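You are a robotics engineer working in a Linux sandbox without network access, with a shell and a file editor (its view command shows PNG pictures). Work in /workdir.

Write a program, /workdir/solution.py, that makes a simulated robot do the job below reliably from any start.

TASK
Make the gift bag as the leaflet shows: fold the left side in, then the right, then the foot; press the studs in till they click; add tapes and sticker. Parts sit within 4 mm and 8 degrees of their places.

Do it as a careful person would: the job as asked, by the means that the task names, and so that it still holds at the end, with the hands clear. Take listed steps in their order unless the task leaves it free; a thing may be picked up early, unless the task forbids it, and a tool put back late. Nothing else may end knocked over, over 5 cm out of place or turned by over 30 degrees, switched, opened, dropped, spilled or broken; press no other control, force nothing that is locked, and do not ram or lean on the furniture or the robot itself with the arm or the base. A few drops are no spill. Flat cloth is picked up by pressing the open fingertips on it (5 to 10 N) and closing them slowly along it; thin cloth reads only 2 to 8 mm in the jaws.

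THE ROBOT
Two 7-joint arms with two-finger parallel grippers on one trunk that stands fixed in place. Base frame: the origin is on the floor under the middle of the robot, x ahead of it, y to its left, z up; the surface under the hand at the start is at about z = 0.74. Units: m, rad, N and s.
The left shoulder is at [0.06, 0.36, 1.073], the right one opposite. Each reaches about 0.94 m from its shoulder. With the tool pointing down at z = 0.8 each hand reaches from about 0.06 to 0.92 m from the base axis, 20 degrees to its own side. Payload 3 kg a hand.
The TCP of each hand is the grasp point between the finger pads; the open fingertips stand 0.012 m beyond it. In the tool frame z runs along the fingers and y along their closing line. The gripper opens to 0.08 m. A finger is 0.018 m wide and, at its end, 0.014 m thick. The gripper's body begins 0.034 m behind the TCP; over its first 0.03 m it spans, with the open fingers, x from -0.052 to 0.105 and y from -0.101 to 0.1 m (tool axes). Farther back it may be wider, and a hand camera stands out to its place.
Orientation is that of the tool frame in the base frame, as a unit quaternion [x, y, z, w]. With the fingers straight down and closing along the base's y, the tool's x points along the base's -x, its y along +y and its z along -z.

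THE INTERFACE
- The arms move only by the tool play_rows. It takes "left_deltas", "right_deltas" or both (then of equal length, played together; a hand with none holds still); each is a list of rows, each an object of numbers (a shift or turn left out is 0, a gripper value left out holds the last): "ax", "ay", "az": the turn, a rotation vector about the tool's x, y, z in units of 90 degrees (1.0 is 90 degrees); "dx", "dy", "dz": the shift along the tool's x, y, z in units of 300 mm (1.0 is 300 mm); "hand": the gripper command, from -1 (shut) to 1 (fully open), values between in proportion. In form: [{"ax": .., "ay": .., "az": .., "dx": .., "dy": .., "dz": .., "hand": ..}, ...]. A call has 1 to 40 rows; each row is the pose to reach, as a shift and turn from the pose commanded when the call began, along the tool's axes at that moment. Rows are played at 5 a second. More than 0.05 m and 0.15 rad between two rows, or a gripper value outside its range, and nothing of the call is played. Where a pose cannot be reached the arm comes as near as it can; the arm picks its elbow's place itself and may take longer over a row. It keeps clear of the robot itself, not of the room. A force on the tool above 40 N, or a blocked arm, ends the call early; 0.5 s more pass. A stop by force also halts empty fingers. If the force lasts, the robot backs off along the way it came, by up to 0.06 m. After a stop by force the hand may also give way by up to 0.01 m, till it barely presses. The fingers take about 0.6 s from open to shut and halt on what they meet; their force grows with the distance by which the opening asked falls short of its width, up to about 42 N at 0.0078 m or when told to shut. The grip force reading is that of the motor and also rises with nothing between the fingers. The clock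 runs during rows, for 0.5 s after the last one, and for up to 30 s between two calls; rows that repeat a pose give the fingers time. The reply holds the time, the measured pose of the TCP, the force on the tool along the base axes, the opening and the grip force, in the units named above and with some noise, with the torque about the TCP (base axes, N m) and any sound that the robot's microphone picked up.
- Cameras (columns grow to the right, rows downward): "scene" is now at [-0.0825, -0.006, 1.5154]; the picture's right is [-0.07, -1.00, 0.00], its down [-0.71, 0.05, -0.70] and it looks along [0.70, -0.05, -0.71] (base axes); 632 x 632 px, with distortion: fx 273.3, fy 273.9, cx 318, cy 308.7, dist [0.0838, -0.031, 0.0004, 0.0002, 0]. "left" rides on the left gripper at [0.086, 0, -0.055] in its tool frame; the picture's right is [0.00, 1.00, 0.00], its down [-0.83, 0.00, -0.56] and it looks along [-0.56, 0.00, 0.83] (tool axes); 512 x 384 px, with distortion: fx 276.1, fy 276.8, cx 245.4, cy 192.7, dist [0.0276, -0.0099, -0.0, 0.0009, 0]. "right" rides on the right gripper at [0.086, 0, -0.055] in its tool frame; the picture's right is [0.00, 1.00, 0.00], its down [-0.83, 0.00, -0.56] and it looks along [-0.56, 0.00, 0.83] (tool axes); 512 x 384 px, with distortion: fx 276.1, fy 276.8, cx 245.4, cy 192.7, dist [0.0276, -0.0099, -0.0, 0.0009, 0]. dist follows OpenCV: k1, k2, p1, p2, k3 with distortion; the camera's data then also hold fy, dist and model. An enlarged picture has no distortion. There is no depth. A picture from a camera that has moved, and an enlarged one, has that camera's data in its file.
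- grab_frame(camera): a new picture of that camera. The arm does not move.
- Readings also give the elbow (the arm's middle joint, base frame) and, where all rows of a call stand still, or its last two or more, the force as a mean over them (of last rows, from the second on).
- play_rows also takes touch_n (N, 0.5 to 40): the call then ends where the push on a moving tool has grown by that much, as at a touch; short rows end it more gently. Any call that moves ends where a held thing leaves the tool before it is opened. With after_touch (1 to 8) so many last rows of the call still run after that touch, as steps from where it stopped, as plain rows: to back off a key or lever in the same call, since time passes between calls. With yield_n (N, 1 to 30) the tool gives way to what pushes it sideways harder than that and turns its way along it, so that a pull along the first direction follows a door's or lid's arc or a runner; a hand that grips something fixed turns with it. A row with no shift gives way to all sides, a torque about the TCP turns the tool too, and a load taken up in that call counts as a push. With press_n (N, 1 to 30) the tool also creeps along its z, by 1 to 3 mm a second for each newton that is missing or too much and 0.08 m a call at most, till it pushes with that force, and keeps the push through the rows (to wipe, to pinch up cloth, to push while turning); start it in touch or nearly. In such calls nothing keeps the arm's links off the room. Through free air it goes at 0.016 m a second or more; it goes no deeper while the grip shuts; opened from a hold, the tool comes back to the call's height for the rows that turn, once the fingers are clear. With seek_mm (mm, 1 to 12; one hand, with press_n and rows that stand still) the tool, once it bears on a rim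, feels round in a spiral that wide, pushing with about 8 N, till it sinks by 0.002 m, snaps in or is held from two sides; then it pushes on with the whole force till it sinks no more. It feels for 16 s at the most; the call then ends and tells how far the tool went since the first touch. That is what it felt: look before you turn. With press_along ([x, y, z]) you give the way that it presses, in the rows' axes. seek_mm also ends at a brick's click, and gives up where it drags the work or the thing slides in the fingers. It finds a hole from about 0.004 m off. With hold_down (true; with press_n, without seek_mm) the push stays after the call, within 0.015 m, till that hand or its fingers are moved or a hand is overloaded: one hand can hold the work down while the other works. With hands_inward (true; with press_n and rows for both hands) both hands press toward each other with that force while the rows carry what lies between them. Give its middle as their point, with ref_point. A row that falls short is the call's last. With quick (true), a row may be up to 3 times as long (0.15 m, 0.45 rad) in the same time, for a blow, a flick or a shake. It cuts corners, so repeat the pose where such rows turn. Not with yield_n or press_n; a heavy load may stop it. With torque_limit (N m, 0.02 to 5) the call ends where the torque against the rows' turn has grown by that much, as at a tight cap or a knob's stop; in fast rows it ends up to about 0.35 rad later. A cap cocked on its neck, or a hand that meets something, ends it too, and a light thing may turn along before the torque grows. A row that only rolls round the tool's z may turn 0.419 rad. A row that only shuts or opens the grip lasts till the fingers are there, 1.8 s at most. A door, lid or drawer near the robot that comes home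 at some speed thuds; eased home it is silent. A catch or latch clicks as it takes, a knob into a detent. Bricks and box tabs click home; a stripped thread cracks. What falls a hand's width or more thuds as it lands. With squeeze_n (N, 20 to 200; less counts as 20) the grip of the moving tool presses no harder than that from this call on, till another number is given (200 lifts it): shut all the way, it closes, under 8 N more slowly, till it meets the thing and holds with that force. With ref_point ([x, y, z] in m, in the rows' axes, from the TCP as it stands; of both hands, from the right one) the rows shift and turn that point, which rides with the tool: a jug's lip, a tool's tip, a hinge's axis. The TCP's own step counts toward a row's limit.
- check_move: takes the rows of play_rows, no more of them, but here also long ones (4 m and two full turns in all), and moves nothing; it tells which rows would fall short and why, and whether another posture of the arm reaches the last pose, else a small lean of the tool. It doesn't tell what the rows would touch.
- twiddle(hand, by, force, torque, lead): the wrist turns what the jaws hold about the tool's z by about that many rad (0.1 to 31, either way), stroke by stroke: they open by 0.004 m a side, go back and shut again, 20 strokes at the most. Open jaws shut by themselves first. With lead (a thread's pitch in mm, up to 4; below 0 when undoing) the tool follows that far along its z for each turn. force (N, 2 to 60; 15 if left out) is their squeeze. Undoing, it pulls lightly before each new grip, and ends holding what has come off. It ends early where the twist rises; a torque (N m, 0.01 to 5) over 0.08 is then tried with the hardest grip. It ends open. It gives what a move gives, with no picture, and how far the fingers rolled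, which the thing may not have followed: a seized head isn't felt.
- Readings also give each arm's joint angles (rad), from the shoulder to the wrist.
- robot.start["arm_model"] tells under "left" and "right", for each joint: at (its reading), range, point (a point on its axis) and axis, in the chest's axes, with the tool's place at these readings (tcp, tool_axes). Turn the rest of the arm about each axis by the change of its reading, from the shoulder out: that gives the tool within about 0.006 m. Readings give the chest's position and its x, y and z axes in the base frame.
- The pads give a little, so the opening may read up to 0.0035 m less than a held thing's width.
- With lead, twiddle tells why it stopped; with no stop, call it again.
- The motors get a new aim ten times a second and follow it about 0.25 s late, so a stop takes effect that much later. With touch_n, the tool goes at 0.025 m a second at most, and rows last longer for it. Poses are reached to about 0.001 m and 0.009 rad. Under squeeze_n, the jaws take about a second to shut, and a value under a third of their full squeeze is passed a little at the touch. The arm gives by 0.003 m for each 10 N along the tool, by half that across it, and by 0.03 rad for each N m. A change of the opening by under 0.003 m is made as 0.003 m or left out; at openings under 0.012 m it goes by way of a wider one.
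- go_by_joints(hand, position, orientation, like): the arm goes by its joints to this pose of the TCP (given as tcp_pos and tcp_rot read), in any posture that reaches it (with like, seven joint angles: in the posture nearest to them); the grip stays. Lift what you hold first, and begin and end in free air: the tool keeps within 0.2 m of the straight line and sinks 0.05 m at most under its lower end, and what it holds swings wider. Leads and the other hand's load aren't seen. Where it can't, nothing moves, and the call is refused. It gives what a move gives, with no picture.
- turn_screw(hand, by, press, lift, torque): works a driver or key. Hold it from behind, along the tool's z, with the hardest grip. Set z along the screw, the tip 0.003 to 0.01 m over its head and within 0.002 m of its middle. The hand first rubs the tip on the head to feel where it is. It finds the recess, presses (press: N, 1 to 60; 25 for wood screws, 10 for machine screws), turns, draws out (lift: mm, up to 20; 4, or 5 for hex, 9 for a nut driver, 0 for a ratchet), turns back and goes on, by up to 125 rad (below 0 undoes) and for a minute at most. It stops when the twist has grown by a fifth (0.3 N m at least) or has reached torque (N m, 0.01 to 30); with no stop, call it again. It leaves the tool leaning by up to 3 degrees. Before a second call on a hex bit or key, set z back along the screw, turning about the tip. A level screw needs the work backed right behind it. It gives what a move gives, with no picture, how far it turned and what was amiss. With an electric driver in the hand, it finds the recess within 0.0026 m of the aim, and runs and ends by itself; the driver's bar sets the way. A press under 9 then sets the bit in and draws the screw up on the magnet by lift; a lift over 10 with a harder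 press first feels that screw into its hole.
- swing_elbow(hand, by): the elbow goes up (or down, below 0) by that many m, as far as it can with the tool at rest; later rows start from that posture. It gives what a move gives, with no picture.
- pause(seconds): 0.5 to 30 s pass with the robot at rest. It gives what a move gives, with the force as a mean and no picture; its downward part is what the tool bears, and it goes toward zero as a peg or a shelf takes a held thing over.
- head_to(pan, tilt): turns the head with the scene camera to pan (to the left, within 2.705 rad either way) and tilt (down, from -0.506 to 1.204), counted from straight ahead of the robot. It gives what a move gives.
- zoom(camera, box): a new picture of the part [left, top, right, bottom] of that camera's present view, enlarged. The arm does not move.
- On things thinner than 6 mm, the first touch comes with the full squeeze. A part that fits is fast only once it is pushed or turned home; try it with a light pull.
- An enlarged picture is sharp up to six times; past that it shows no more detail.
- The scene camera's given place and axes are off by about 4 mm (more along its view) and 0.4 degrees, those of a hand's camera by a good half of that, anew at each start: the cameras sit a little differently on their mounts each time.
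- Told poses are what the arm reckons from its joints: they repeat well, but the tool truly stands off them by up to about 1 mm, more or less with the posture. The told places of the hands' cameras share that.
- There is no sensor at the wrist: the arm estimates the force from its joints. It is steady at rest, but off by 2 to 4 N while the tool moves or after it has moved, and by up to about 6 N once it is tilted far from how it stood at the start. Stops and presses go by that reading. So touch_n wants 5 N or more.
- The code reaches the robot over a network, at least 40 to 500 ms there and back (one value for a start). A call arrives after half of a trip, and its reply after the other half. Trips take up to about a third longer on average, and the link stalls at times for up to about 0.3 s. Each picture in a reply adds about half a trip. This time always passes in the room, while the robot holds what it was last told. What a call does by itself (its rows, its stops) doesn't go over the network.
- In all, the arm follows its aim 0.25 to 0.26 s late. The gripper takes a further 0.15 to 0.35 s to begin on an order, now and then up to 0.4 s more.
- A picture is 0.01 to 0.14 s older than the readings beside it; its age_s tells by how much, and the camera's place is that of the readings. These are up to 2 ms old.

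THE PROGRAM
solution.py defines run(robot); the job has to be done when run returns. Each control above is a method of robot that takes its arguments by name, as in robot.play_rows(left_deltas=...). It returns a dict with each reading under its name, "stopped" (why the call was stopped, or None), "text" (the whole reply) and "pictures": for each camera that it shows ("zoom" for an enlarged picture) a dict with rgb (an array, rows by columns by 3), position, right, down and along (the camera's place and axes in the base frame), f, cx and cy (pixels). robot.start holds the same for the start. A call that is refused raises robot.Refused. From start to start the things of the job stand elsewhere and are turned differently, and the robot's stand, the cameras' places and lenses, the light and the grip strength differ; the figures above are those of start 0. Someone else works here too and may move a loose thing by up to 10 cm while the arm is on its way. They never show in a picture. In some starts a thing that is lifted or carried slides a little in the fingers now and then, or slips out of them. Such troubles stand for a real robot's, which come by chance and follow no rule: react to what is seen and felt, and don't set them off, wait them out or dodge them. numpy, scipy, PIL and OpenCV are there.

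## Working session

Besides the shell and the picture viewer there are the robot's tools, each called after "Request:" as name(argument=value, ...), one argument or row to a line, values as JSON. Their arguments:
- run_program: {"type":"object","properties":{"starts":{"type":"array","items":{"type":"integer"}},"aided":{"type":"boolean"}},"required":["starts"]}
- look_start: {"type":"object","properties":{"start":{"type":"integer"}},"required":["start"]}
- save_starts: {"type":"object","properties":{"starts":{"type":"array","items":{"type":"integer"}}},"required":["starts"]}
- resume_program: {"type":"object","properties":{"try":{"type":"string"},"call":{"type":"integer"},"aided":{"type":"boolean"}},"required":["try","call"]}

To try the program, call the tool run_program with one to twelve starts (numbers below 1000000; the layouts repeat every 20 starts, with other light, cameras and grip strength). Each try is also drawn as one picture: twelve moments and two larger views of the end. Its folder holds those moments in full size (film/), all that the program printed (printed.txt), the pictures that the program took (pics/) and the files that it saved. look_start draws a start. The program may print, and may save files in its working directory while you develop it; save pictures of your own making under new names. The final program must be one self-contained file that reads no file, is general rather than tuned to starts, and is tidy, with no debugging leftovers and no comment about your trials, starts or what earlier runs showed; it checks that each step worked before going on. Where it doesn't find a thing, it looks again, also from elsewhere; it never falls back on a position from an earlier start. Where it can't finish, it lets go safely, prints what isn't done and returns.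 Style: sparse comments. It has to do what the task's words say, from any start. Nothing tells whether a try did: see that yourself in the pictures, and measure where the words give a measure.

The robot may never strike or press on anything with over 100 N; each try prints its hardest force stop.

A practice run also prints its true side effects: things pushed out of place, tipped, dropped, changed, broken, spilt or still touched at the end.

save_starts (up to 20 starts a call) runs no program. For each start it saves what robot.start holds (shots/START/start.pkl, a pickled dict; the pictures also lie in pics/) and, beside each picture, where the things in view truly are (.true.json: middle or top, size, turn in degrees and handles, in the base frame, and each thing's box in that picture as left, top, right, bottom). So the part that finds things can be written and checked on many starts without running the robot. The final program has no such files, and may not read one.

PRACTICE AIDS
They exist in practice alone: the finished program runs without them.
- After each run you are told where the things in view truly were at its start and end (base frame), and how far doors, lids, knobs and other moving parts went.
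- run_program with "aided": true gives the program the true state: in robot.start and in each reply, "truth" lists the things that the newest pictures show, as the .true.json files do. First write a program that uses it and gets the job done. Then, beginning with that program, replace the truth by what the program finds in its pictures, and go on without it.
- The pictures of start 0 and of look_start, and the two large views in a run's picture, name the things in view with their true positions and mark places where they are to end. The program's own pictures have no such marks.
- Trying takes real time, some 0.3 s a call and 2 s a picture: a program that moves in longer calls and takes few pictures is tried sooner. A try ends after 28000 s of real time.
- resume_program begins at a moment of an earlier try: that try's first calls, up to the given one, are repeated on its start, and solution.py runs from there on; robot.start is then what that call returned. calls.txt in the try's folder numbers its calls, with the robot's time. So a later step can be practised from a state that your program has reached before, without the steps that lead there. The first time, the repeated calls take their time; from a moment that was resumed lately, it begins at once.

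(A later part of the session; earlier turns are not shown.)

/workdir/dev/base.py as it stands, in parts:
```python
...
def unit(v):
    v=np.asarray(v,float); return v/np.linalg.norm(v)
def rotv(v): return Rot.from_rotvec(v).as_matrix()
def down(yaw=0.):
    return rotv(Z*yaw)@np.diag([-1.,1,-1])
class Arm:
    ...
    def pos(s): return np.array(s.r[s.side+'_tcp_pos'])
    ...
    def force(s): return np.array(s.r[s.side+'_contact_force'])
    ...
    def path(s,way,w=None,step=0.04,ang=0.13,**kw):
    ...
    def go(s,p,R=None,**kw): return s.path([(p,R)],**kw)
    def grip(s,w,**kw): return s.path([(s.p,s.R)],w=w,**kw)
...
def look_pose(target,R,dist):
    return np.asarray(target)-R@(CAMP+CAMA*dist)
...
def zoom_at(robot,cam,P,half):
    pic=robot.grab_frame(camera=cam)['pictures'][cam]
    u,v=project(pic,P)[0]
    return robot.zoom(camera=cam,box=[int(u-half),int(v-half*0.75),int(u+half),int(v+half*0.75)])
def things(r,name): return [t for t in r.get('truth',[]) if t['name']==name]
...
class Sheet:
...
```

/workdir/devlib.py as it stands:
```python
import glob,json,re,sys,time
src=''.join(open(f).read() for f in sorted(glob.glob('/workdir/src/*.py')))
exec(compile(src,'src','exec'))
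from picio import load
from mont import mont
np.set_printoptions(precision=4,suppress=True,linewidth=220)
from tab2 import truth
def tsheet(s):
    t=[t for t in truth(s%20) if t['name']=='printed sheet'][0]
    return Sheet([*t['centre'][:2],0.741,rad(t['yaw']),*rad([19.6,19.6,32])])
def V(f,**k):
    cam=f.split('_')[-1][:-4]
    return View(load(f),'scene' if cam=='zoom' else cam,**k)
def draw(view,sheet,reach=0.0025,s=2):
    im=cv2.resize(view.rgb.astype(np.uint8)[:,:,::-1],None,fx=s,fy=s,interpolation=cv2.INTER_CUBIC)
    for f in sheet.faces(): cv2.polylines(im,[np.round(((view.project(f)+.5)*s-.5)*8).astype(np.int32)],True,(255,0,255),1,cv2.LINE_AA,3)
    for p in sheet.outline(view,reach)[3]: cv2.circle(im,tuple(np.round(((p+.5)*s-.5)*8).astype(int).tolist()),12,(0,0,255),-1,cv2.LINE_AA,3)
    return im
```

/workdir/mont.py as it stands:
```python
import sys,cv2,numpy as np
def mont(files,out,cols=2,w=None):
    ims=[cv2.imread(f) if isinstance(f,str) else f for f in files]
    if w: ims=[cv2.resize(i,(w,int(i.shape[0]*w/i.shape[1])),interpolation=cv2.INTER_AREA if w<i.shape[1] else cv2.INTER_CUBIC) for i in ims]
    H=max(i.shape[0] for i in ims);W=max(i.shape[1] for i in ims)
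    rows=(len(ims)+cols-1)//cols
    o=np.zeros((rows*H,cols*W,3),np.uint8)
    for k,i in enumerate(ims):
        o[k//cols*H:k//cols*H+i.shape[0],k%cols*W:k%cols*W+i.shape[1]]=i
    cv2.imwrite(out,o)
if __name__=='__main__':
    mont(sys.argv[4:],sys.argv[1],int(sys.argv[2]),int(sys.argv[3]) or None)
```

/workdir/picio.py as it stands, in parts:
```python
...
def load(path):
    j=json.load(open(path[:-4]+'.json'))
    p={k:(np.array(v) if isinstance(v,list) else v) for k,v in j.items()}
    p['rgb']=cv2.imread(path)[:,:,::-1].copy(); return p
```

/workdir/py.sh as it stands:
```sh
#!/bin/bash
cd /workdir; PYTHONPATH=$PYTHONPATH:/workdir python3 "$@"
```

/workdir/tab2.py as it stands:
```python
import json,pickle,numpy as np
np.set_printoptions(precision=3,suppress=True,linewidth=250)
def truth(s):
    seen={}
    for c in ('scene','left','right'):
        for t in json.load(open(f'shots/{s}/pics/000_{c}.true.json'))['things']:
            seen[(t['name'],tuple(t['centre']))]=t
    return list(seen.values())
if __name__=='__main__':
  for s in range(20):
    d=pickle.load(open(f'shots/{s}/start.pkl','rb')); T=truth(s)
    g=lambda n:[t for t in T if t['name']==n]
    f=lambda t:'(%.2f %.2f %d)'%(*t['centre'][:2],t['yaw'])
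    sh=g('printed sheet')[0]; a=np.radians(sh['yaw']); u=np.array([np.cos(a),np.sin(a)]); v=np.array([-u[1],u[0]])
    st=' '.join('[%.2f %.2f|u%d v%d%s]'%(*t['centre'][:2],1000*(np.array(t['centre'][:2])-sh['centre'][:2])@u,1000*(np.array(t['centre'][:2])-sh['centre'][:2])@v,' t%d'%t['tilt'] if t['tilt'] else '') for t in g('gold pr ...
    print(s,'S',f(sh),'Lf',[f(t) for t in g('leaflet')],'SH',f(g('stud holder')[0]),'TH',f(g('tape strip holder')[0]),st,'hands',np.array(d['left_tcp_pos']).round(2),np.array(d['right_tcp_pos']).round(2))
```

```bash
cd /workdir; python3 tab2.py; cat dev/e12.py dev/e14.py; cat picio.py; nproc
```

```text
0 S (0.71 0.08 -99) Lf [] SH (0.72 0.34 -90) TH (0.71 -0.29 -66) [0.69 0.27|u-176 v-47] [0.81 0.30|u-233 v71] [0.65 0.16|u-65 v-74] hands [0.49 0.31 1.05] [ 0.63 -0.2   1.08]
1 S (0.48 -0.09 -92) Lf ['(0.72 -0.07 -90)'] SH (0.47 0.19 -90) TH (0.52 -0.38 -90) [0.47 -0.03|u-59 v-15] hands [0.64 0.19 0.98] [ 0.5  -0.32  1.04]
2 S (0.43 -0.11 -109) Lf ['(0.69 -0.10 -92)'] SH (0.42 0.19 -90) TH (0.41 -0.45 -74) [0.49 0.14|u-258 v-22] [0.44 -0.09|u-19 v5] [0.52 -0.06|u-75 v73] hands [0.48 0.07 1.02] [ 0.51 -0.42  1.08]
3 S (0.49 0.01 -109) Lf ['(0.74 0.01 -90)'] SH (0.47 0.29 -90) TH (0.43 -0.20 -102) [0.32 0.26|u-176 v-245] [0.36 0.36|u-281 v-234] [0.33 0.17|u-88 v-202] hands [0.61 0.31 1.  ] [ 0.54 -0.19  1.03]
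4 S (0.56 0.04 -88) Lf ['(0.83 -0.00 -90)'] SH (0.57 0.29 -90) TH (0.51 -0.35 -120) [0.48 0.32|u-274 v-68] [0.64 0.35|u-305 v91] [0.66 0.23|u-187 v105] hands [0.47 0.23 1.06] [ 0.61 -0.13  1.03]
5 S (0.41 0.03 -110) Lf ['(0.68 0.12 -92)'] SH (0.42 0.29 -90) TH (0.41 -0.34 -121)  hands [0.6  0.26 0.98] [ 0.65 -0.18  1.03]
6 S (0.46 -0.04 -64) Lf ['(0.73 -0.04 -89)'] SH (0.47 0.24 -90) TH (0.53 -0.39 -124) [0.59 0.28|u-227 v262] [0.42 -0.04|u-7 v-31] hands [0.63 0.24 1.05] [ 0.52 -0.27  1.02]
7 S (0.40 0.01 -73) Lf ['(0.68 0.01 -90)'] SH (0.42 0.29 -90) TH (0.47 -0.26 -95)  hands [0.6  0.34 1.03] [ 0.68 -0.15  1.04]
8 S (0.71 0.03 85) Lf [] SH (0.72 0.24 -90) TH (0.67 -0.38 -129) [0.77 0.33|u304 v-25] [0.83 0.28|u266 v-93] [0.84 0.24|u226 v-102] hands [0.54 0.23 1.07] [ 0.63 -0.19  0.99]
9 S (0.41 -0.03 -89) Lf ['(0.68 0.04 -86)'] SH (0.42 0.29 -90) TH (0.50 -0.35 -104) [0.46 -0.02|u-7 v44] [0.46 0.03|u-55 v45] [0.33 0.32|u-347 v-77] hands [0.55 0.18 1.  ] [ 0.6  -0.26  0.97]
10 S (0.39 0.00 -97) Lf ['(0.68 0.04 -91)'] SH (0.42 0.29 -90) TH (0.43 -0.33 -98) [0.48 0.33|u-339 v48] hands [0.51 0.29 0.99] [ 0.57 -0.24  1.01]
11 S (0.47 -0.10 -102) Lf ['(0.72 0.02 -90)'] SH (0.47 0.24 -90) TH (0.41 -0.40 -84) [0.59 0.29|u-407 v44] [0.58 0.21|u-325 v50] [0.34 0.10|u-168 v-159] hands [0.59 0.26 1.01] [ 0.54 -0.35  1.07]
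12 S (0.52 -0.02 -78) Lf ['(0.78 0.00 -89)'] SH (0.52 0.24 -90) TH (0.46 -0.39 -58) [0.42 0.16|u-190 v-55] [0.58 -0.01|u3 v67] [0.47 0.28|u-303 v17] hands [0.59 0.27 1.03] [ 0.54 -0.2   1.08]
13 S (0.43 -0.10 -98) Lf ['(0.73 -0.13 -91)'] SH (0.45 0.20 -126) TH (0.47 -0.44 -126) [0.59 -0.09|u-30 v162] [0.59 -0.13|u11 v162] hands [0.58 0.13 1.02] [ 0.46 -0.3   1.  ]
14 S (0.64 0.01 -91) Lf ['(0.93 -0.01 -92)'] SH (0.67 0.29 -90) TH (0.62 -0.33 -95) [0.73 0.14|u-131 v97 t19] [0.53 0.27|u-260 v-111] [0.58 0.28|u-265 v-58] hands [0.55 0.33 0.99] [ 0.54 -0.16  1.01]
15 S (0.39 0.08 -95) Lf ['(0.65 0.04 -86)'] SH (0.42 0.29 -90) TH (0.39 -0.28 -56) [0.39 0.35|u-273 v-25] [0.44 0.12|u-49 v46] [0.53 0.31|u-241 v111] hands [0.45 0.39 1.04] [ 0.54 -0.11  0.99]
16 S (0.39 -0.03 -93) Lf ['(0.68 -0.01 -91)'] SH (0.42 0.24 -90) TH (0.40 -0.27 -89) [0.52 0.24|u-267 v116] [0.56 -0.03|u-4 v160] hands [0.49 0.19 1.05] [ 0.51 -0.21  1.07]
17 S (0.40 -0.14 76) Lf ['(0.67 -0.03 -88)'] SH (0.42 0.19 -90) TH (0.53 -0.44 -104) [0.51 0.17|u332 v-33] [0.43 0.23|u372 v65] [0.36 0.27|u390 v134] hands [0.54 0.1  0.98] [ 0.45 -0.31  0.99]
18 S (0.51 0.01 -90) Lf ['(0.74 -0.03 -88)'] SH (0.47 0.24 -90) TH (0.53 -0.32 -93) [0.32 0.22|u-218 v-189] [0.53 0.30|u-297 v20] [0.55 0.07|u-64 v39] hands [0.56 0.21 1.01] [ 0.57 -0.19  1.05]
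19 S (0.52 -0.19 -81) Lf ['(0.78 -0.13 -91)'] SH (0.52 0.19 -90) TH (0.60 -0.44 -66) [0.52 -0.11|u-71 v10 t180] [0.58 0.01|u-181 v86] hands [0.6  0.04 0.99] [ 0.46 -0.45  0.98]
def run(robot):
    L,R=Arm(robot,'left'),Arm(robot,'right')
    for A,s in ((L,1),(R,-1)):
        A.path([(np.r_[A.p[:2],1.1],None),([0.42,0.48*s,1.1],down())],w=0.08)
    A=R
    def sheet():
        r=robot.grab_frame(camera='scene'); state(r); return Sheet(r)
    S=Sheet(robot.start); p=S.c+Z*0.006
    A.path([(p+Z*0.08,None),(p+Z*0.014,None)],w=0); A.go(p,step=0.004); A.go(np.r_[0.64,-0.08,p[2]],step=0.01); A.go(A.p+Z*0.08)
    def push(A,su,sv,ang,yaw,cor=0.09):
        S=sheet(); q=S.P(0.145*su,sv*0.109); C=S.c-unit(q-S.c)*cor
        f=S.P(0.145*su,sv*(0.109+0.013)); f[2]=0.741+0.012+0.008
        sg=-su*sv; way=[]
        for a in np.radians(np.arange(-3,ang+1,3)):
            way.append((C+rotv(Z*a*sg)@(f-C),down(yaw)))
        A.path([(way[0][0]+Z*0.1,way[0][1]),way[0]]); A.path(way); print(A.force); A.go(A.p+Z*0.1)
        S2=sheet(); a=np.arctan2(np.cross(S.u,S2.u)[2],S.u@S2.u); M=rotv(Z*a)[:2,:2]
        c=np.linalg.solve(np.eye(2)-M,S2.c[:2]-M@S.c[:2])-S.c[:2]
        print('asked',ang*sg,'got',np.degrees(a),'CoR',c@S.u[:2],c@S.v[:2])
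    push(R,-1,-1,30,0)
    push(R,-1,1,30,0)
    push(R,-1,1,45,0)
def pitch(deg,yaw=0): return down(yaw)@rotv([0,np.radians(deg),0])
def run(robot):
    L,R=Arm(robot,'left'),Arm(robot,'right'); A=L; yw=np.pi/2
    def see(P,tag,yaws=(0.,)):
        for yaw in yaws:
            A.path([(A.p+Z*0.02,None),(look_pose(P,down(yaw),0.19),down(yaw))],w=0.04)
            r=zoom_at(robot,'left',P,60)
        t=min(things(r,'gold press stud'),key=lambda t:np.linalg.norm(t['centre']-P))
        print(tag,t['centre'],t['yaw'],t['tilt'],t['size'],t['foot_top_z']); return np.array(t['centre'])
    def pick(s,Rm,off):
        p=s-Rm@off
        A.path([(p+Z*0.05,Rm),(p,Rm)],w=0.03,step=0.02); A.grip(0,squeeze_n=200); w=A.width; A.go(p+Z*0.04); print('w',w,A.width)
    def put(s,Rm,off):
        p=s-Rm@off
        A.path([(p+Z*0.04,Rm),(p+Z*0.005,Rm)]); A.go(p,step=0.002); print('F',A.force); A.grip(0.03); A.go(p+Z*0.04,step=0.02)
    off=np.array([-0.002,0,0.009])
    Hc=np.array([0.45,0.319,0.747])
    pick(Hc,pitch(-15,yw),off); put(np.array([0.45,0.32,0.748]),pitch(39,yw),off); s=see(Hc,'lean',(0.,1.3))
    off=np.array([0,0,0.010]); Hc=s+0.002*np.array([0,-0.6,0.8])
    pick(Hc,pitch(36,yw),off); zoom_at(robot,'left',A.pos+A.rot@off,60); put(np.array([0.45,0.32,0.749]),pitch(0,yw),off); s=see(Hc,'up')
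    P=np.array([0.42,0.40,0.743]); A.grip(0.014)
    for th in (45,50,55,60,65,70,-20,-24,-28):
        Rm=pitch(th,yw); p=P-Rm@np.array([-0.009*np.sign(th),0,0.012])
        A.go(p+Z*0.05,Rm); A.go(p,touch_n=6,step=0.01); print(th,round(1000*(A.pos[2]-p[2]),1),A.force); A.go(p+Z*0.05)
import json,cv2,numpy as np
def load(path):
    j=json.load(open(path[:-4]+'.json'))
    p={k:(np.array(v) if isinstance(v,list) else v) for k,v in j.items()}
    p['rgb']=cv2.imread(path)[:,:,::-1].copy(); return p
2
```

View /workdir/start0/pics/000_scene.png

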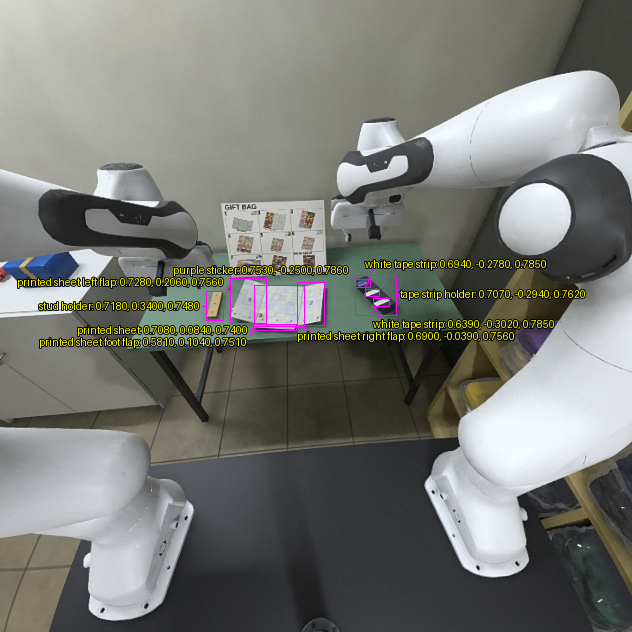

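```bash
cd /workdir && ls runs/019_start20/pics && cat runs/019_start20/calls.txt | cut -c1-200 | head -40; ls dev; cat dev/e11.py
```

```text
000_left.json
000_left.png
000_right.json
000_right.png
000_scene.json
000_scene.png
005_scene.json
005_scene.png
006_zoom.json
006_zoom.png
007_zoom.json
007_zoom.png
008_zoom.json
008_zoom.png
009_zoom.json
009_zoom.png
1 3.4 s play_rows
2 6.2 s play_rows
3 7.6 s head_to
4 7.7 s grab_frame
5 7.9 s zoom
6 8.1 s zoom
7 8.3 s zoom
8 8.5 s zoom
base.py
e1.py
e10.py
e11.py
e12.py
e13.py
e14.py
e15.py
e2.py
e3.py
e4.py
e5.py
e6.py
e7.py
e8.py
e9.py
import pickle
def run(robot):
    L,R=Arm(robot,'left'),Arm(robot,'right')
    for A,s in ((L,1),(R,-1)):
        A.path([(np.r_[A.p[:2],1.1],None),([0.42,0.48*s,1.1],down())],w=0.08)
    r=robot.head_to(pan=0,tilt=0.9)
    r=robot.grab_frame(camera='scene'); pic=r['pictures']['scene']
    def zs(P):
        q=project(pic,np.array(P)); lo,hi=q.min(0),q.max(0); c=(lo+hi)/2; h=(hi-lo).max()/2
        return robot.zoom(camera='scene',box=[int(c[0]-h),int(c[1]-h),int(c[0]+h),int(c[1]+h)])
    T=r['truth']
    T2=zs([[x,y,0.74] for x in (0.25,0.95) for y in (-0.55,0.5)])['truth']
    S=Sheet(r); lf=np.array(things(r,'leaflet')[0]['centre']) if things(r,'leaflet') else S.c+[0.27,0,0.13]
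    zs([lf+[0,-0.23,0],lf+[0,0.23,0]])
    r2=zs([S.c+[0,y,0] for y in (-0.2,0.2)]); r3=zs([S.c+[0,y,0] for y in (0.1,0.45)])
    seen={tuple(t['centre']):t['tilt'] for t in T+T2+r2['truth']+r3['truth'] if 'gold' in t['name']}
    th=things(r,'tape strip holder')[0]
    for A,s in ((L,1),(R,-1)):
        for yaw in (0,1.2,-1.2):
            Rm=down(yaw); p=look_pose(S.c,Rm,0.30)
            A.path([(p+Z*0.1,Rm),(p,Rm)] if yaw==0 else [(p,Rm)])
            q=robot.grab_frame(camera=A.side)
            seen.update({tuple(t['centre']):t['tilt'] for t in q['truth'] if 'gold' in t['name']})
        if A is R:
            Rm=down(np.radians(th['yaw']+90)); p=look_pose(np.array(th['centre'])+Z*0.023,Rm,0.22)
            A.path([(A.p+Z*0.05,down()),(p+Z*0.08,Rm),(p,Rm)]); robot.grab_frame(camera='right')
        A.path([(A.p+Z*0.08,down()),([0.42,0.48*s,1.1],down())])
    print('studs',[(k,v) for k,v in seen.items()])
```

```bash
cd /workdir && ls runs/019_start21/pics | tr '\n' ' '; ls runs | tr '\n' ' '; python3 mont.py /tmp/a.png 3 620 runs/019_start2[1-9]/pics/006_zoom.png
```

```text
000_left.json 000_left.png 000_right.json 000_right.png 000_scene.json 000_scene.png 005_scene.json 005_scene.png 006_zoom.json 006_zoom.png 007_zoom.json 007_zoom.png 008_zoom.json 008_zoom.png 009_zoom.json 009_zoom.png 012_left.json 012_left.png 014_left.json 014_left.png 017_left.json 017_left.png 021_right.json 021_right.png 024_right.json 024_right.png 026_right.json 026_right.png 029_right.json 029_right.png 002_start1 003_start1 004_start1 005_start4 006_start4 007_start4 008_start4 009_start4 010_start4 011_start4 012_start4 013_start4 014_start4 015_start4 016_start4 017_start4 018_start4 019_start20 019_start21 019_start22 019_start23 019_start24 019_start25 019_start26 019_start27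 019_start28 019_start29 020_start28 021_start24 021_start32 022_start28 023_start28 024_start39 025_start39 026_start35 
```

View /tmp/a.png

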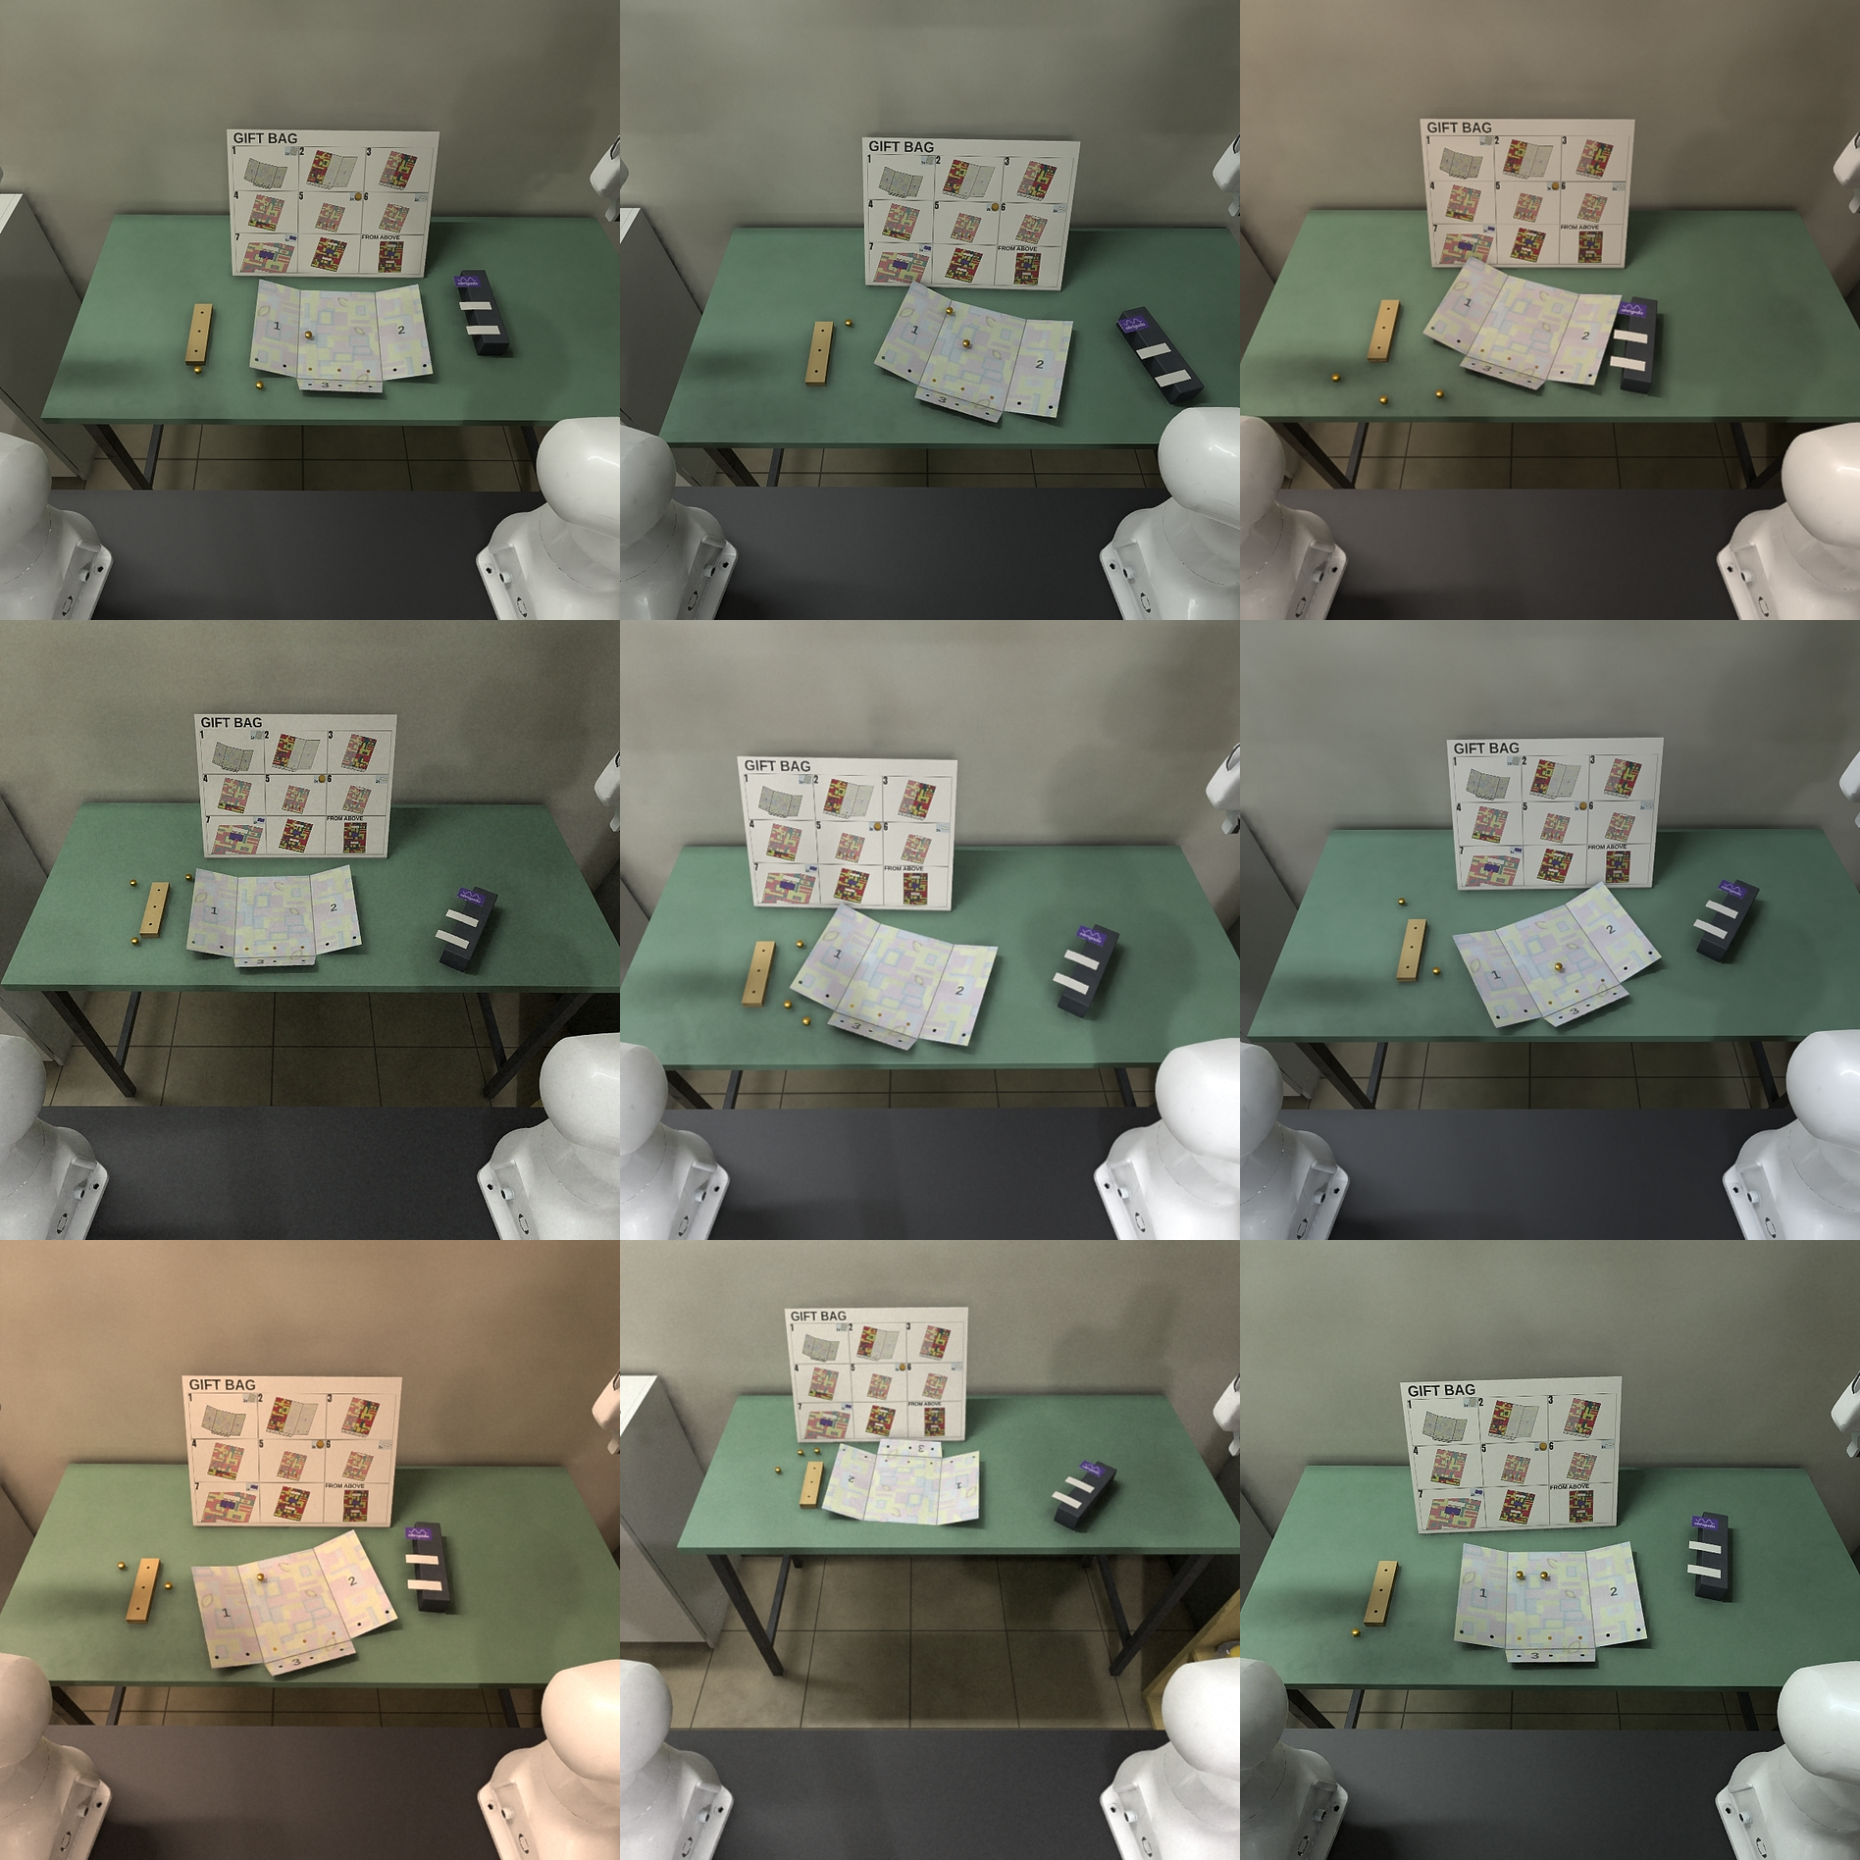

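```bash
cd /workdir && ls runs/016_start4/pics/*.png runs/018_start4/pics/*.png runs/024_start39/pics/*.png runs/025_start39/pics/*.png | sed 's/runs.//;s/pics.//' | tr '\n' ' '; cat > /tmp/m.py <<'E'
import glob
from mont import mont
a=sorted(glob.glob('runs/016_start4/pics/*.png')); b=sorted(glob.glob('runs/024_start39/pics/*zoom.png')); c=sorted(glob.glob('runs/025_start39/pics/*zoom.png'))
d=sorted(glob.glob('runs/018_start4/pics/*right.png'))
mont([a[-1],a[-2],a[-4],d[-1]]+b[-6:]+c[:2],'/tmp/a.png',4,400)
E
./py.sh /tmp/m.py
```

```text
016_start4/050_left.png 016_start4/058_left.png 016_start4/059_zoom.png 016_start4/070_left.png 016_start4/071_zoom.png 016_start4/075_left.png 016_start4/076_zoom.png 016_start4/084_left.png 016_start4/085_zoom.png 016_start4/095_left.png 016_start4/096_zoom.png 016_start4/100_left.png 016_start4/101_zoom.png 016_start4/109_left.png 016_start4/110_zoom.png 016_start4/120_left.png 016_start4/121_zoom.png 016_start4/125_left.png 016_start4/126_zoom.png 016_start4/128_left.png 018_start4/148_right.png 018_start4/149_zoom.png 018_start4/154_right.png 018_start4/155_zoom.png 018_start4/157_right.png 018_start4/158_zoom.png 018_start4/160_right.png 018_start4/161_zoom.png 018_start4/164_right.png 018_start4/165_zoom.png 018_start4/168_right.png 018_start4/169_zoom.png 018_start4/174_right.png 018_start4/175_zoom.png 018_start4/180_right.png 018_start4/181_zoom.png 018_start4/183_right.png 018_start4/184_zoom.png 018_start4/186_right.png 018_start4/187_zoom.png 018_start4/191_right.png 018_start4/192_zoom.png 018_start4/194_right.png 018_start4/195_zoom.png 024_start39/000_left.png 024_start39/000_right.png 024_start39/000_scene.png 024_start39/005_left.png 024_start39/006_zoom.png 024_start39/009_left.png 024_start39/010_zoom.png 024_start39/021_left.png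 024_start39/022_zoom.png 024_start39/033_left.png 024_start39/034_zoom.png 024_start39/045_left.png 024_start39/046_zoom.png 024_start39/049_left.png 024_start39/050_zoom.png 024_start39/052_left.png 024_start39/053_zoom.png 024_start39/067_left.png 024_start39/068_zoom.png 024_start39/071_left.png 024_start39/072_zoom.png 024_start39/084_left.png 024_start39/085_zoom.png 024_start39/087_left.png 024_start39/088_zoom.png 025_start39/089_zoom.png 025_start39/101_left.png 025_start39/102_zoom.png 025_start39/104_left.png 025_start39/105_zoom.png 025_start39/110_left.png 025_start39/111_zoom.png 025_start39/118_left.png 025_start39/119_zoom.png 
```

View /tmp/a.png

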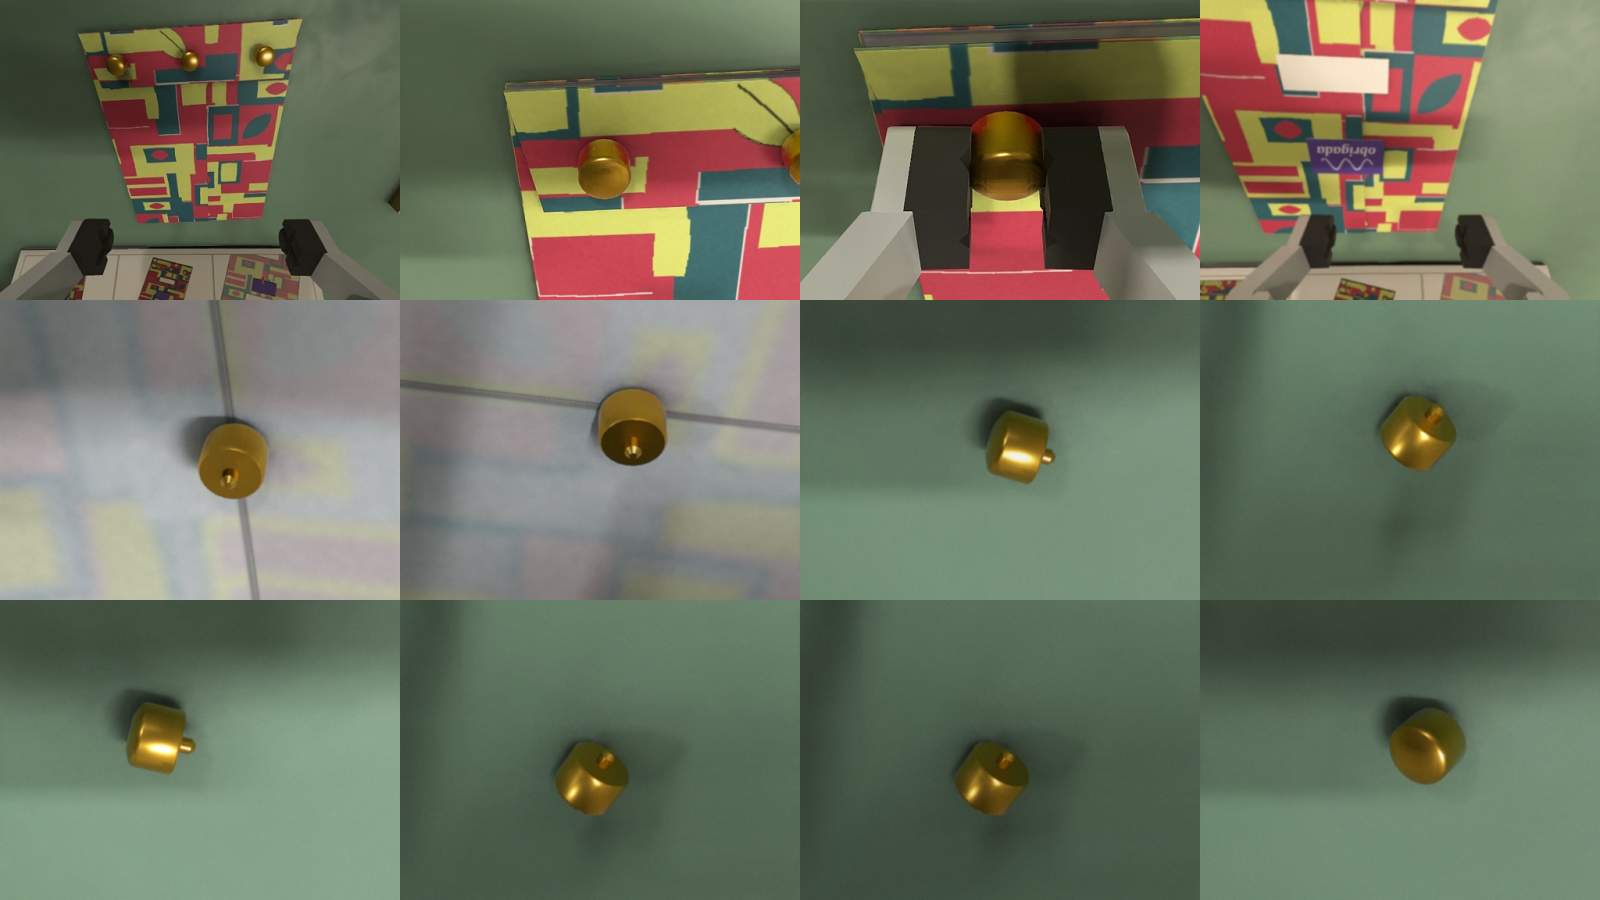

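```bash
cd /workdir && cat > t/t5.py <<'E'
from devlib import *
import matplotlib; 
E
python3 -c "import matplotlib" 2>&1; cat > t/t5.py <<'E'
from devlib import *
def scat(v,mask=None,title=''):
    im=np.full((400,400,3),255,np.uint8)
    g,w,c=v.green,v.warm,v.rgb
    if mask is None: mask=np.ones(g.shape,bool)
    x=np.clip(((w[mask]+0.6)*200).astype(int),0,399); y=np.clip(((0.7-g[mask])*200).astype(int),0,399)
    im[y,x]=c[mask][:,::-1]
    for k in np.arange(-0.5,1.4,0.25): cv2.line(im,(int((k+.6)*200),0),(int((k+.6)*200),399),(200,200,200) if abs(k)>1e-6 else (0,0,0),1)
    for k in np.arange(-1.25,0.7,0.25): cv2.line(im,(0,int((.7-k)*200)),(399,int((.7-k)*200)),(200,200,200) if abs(k)>1e-6 else (0,0,0),1)
    return im
fs=['runs/019_start21/pics/009_zoom.png','runs/019_start27/pics/009_zoom.png','runs/019_start26/pics/009_zoom.png','runs/019_start22/pics/029_right.png','runs/016_start4/pics/128_left.png','runs/016_start4/pics/126_zoom.png','runs/024_start39/pics/068_zoom.png','runs/018_start4/pics/194_right.png']
fs[3]=sorted(glob.glob('runs/019_start22/pics/*right.png'))[-1]
mont([scat(V(f)) for f in fs],'/tmp/a.png',4,400)
E
./py.sh t/t5.py
```

```text
Traceback (most recent call last):
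  File "<string>", line 1, in <module>
    import matplotlib
ModuleNotFoundError: No module named 'matplotlib'
```

View /tmp/a.png

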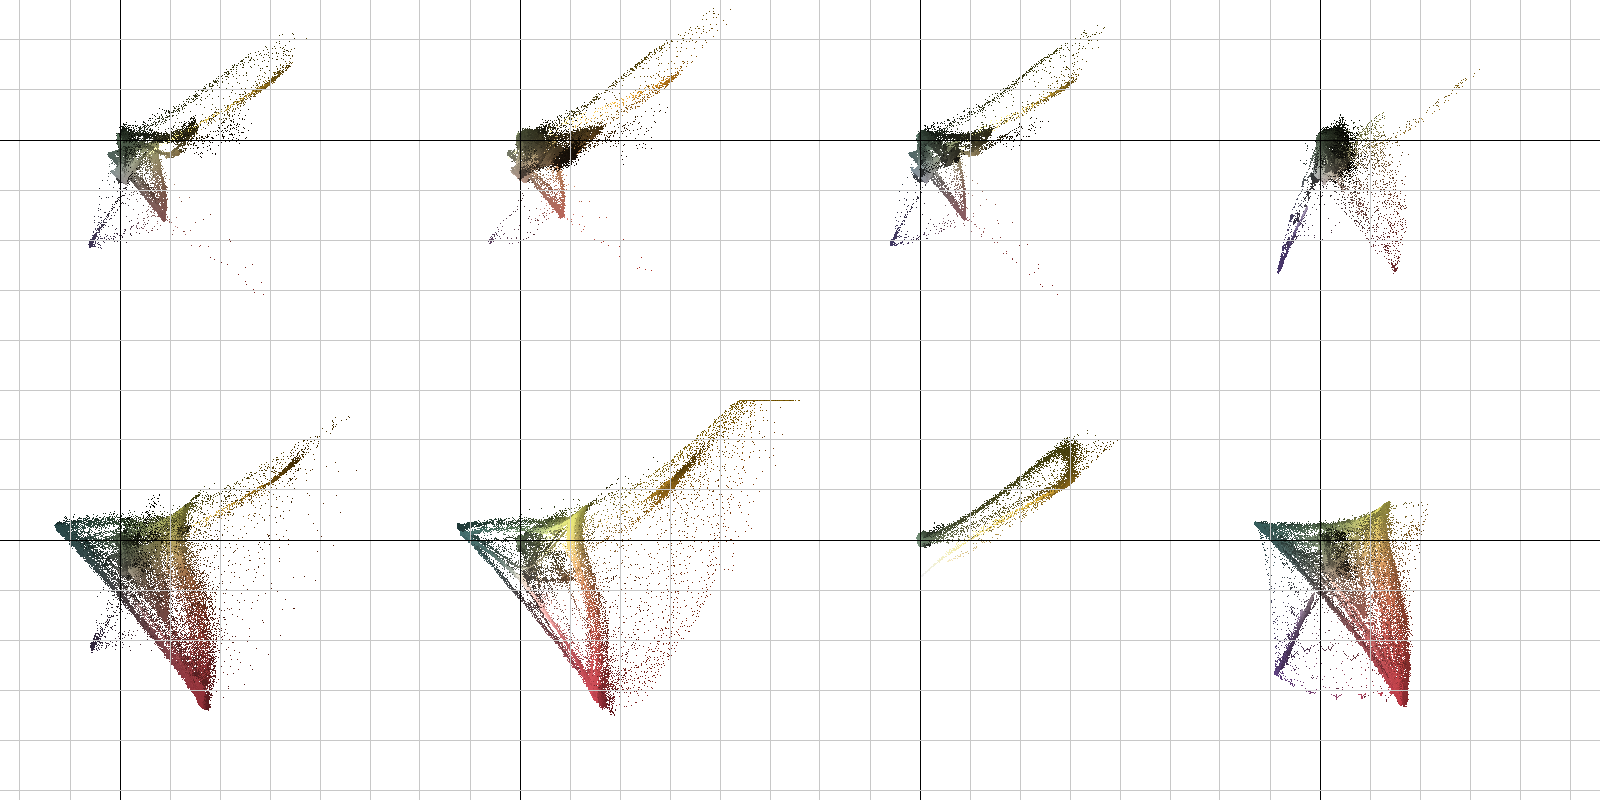

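```bash
cd /workdir && cat > dev/e16.py <<'E'
def run(robot):
    L,R=Arm(robot,'left'),Arm(robot,'right')
    studs=np.array([[0.484,0.315,0.747],[0.643,0.352,0.747],[0.661,0.234,0.747]])
    for s,u,off in zip(studs,(0,-0.055,0.055),((0.0015,0),(0,0.0025),(-0.0028,0.0028))):
        L.go(s+Z*0.08,down(),w=0.03); L.go(s+Z*0.010,step=0.015); L.grip(0,squeeze_n=200)
        L.go(s+Z*0.08); S=Sheet(L.r); H=S.P(u+off[0],-0.09+off[1])
        L.path([(H+Z*0.08,None),(H+Z*0.04,None)]); robot.grab_frame(camera='left')
        o=[];snap=False
        for h in (0.021,0.018,0.015,0.012,0.009):
            L.go(H+Z*h,step=0.002); o.append('%.1f/%.1f/%.0fN'%(h*1000,L.pos[2]*1000,L.force[2]))
            if 'snap' in L.r['text']: o.append('SNAP'); snap=True; break
        print(off,*o,L.force)
        if not snap:
            L.go(H+Z*0.02); r=L.path([(L.p,None)]*3,press_n=26,seek_mm=5); print(r['text'][-500:]); print(L.pos-H)
        L.go(L.pos); L.grip(0.03); L.go(L.p+Z*0.06); r=robot.grab_frame(camera='left'); S=Sheet(r)
        print([(((t['centre']-S.c)@np.c_[S.u,S.v,Z]*1000).round(1),t['tilt']) for t in things(r,'gold press stud') if np.linalg.norm(t['centre']-H)<0.03])
    L.path([(L.p+Z*0.1,None),([0.42,0.48,1.1],down())],w=0.08)
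    lf=np.array([0.83,0,0.872]); n=unit([-np.cos(0.35),0,np.sin(0.35)]); up=np.array([np.sin(0.35),0,np.cos(0.35)])
    P=lf-up*0.09+np.array([0,-0.138,0])
    Rm=down()@rotv([0,np.radians(-25),0])
    for d in (0.2,):
        p=look_pose(P,Rm,d); print(p); R.path([(p+Z*0.05-np.array([0.05,0,0]),Rm),(p,Rm)],w=0.08); zoom_at(robot,'right',P,95)
E
cat dev/base.py dev/e16.py > solution.py; python3 - <<'E'
import pickle,numpy as np
from scipy.spatial.transform import Rotation as Rot
np.set_printoptions(precision=4,suppress=True,linewidth=200)
for s in range(0,20,3):
    d=pickle.load(open(f'/workdir/shots/{s}/start.pkl','rb'))
    for h in ('left',):
        R=Rot.from_quat(d[h+'_tcp_rot']).as_matrix(); p=d['pictures'][h]
        print(s,R.T@(np.array(p['position'])-d[h+'_tcp_pos']),R.T@p['along'],R.T@p['right'],p['f'],d['chest position'] if 'chest position' in d else None,d['pictures']['scene']['position'])
print(d.keys()); print(d['arm_model']['left'])
E
```

```text
0 [ 0.0855  0.0001 -0.0548] [-0.5622  0.001   0.827 ] [ 0.0004  1.     -0.001 ] 276.1 [0.0, 0.0001, 1.0729] [-0.0825 -0.006   1.5154]
3 [ 0.0861 -0.0001 -0.0543] [-0.563   0.0006  0.8264] [ 0.0002  1.     -0.0005] 276.1 [-0.0001, 0.0, 1.073] [-0.1006  0.0084  1.4933]
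6 [ 0.086  -0.0001 -0.0543] [-0.5635 -0.0006  0.8261] [-0.0008  1.      0.0001] 276.1 [-0.0001, 0.0, 1.073] [-0.097  -0.0011  1.4962]
9 [ 0.0855  0.     -0.0546] [-0.5618  0.0018  0.8272] [ 0.0006  1.     -0.0018] 276.1 [0.0, 0.0, 1.073] [-0.0889 -0.0027  1.5055]
12 [ 0.0855  0.     -0.0541] [-0.5615 -0.0011  0.8275] [-0.0015  1.      0.0003] 276.1 [0.0, -0.0001, 1.0728] [-0.0838 -0.0142  1.5149]
15 [ 0.0855  0.0001 -0.0546] [-0.5615 -0.0006  0.8274] [-0.0015  1.     -0.0002] 276.1 [-0.0, -0.0001, 1.073] [-0.0952 -0.0016  1.4981]
18 [ 0.0859 -0.0004 -0.0544] [-0.562   0.0021  0.8271] [ 0.0019  1.     -0.0012] 276.1 [0.0, -0.0, 1.0729] [-0.093  -0.0054  1.5008]
dict_keys(['stopped', 'text', 'clock', 'left_tcp_pos', 'left_tcp_rot', 'left_contact_force', 'left_wrist_torque', 'left_width', 'left_finger_force', 'left_joint angles', 'left_elbow', 'right_tcp_pos', 'right_tcp_rot', 'right_contact_force', 'right_wrist_torque', 'right_width', 'right_finger_force', 'right_joint angles', 'right_elbow', 'chest position', 'chest axes', 'head pan, tilt', 'pictures', 'arm_model'])
{'at': [0.20979, 0.00314, 0.08308, 2.22477, -0.00035, 0.91333, 0.29374], 'range': [[-2.86234, 2.86234], [-1.72788, 1.72788], [-2.86234, 2.86234], [0.10472, 3.03687], [-2.86234, 2.86234], [-0.57596, 3.12414], [-3.64774, 2.07694]], 'point': [[0.06, 0.36, 0.0], [0.06, 0.36, 0.0], [0.061, 0.3598, 0.316], [0.1399, 0.336, 0.3157], [0.4793, 0.2336, 0.1465], [0.4793, 0.2336, 0.1465], [0.5635, 0.2082, 0.0395]], 'axis': [[0.0, 0.0, -1.0], [0.2083, 0.9781, 0.0], [-0.003, 0.0006, -1.0], [0.2887, 0.9574, -0.0003], [-0.758, 0.2288, 0.6108], [0.289, 0.9573, 0.0], [-0.0003, 0.0001, 1.0]], 'slides': [False, False, False, False, False, False, False], 'tcp': [0.5636, 0.2082, -0.0605], 'tool_axes': [[-1.0, -0.0006, -0.0003], [-0.0006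, 1.0, -0.0001], [0.0003, -0.0001, -1.0]]}
```

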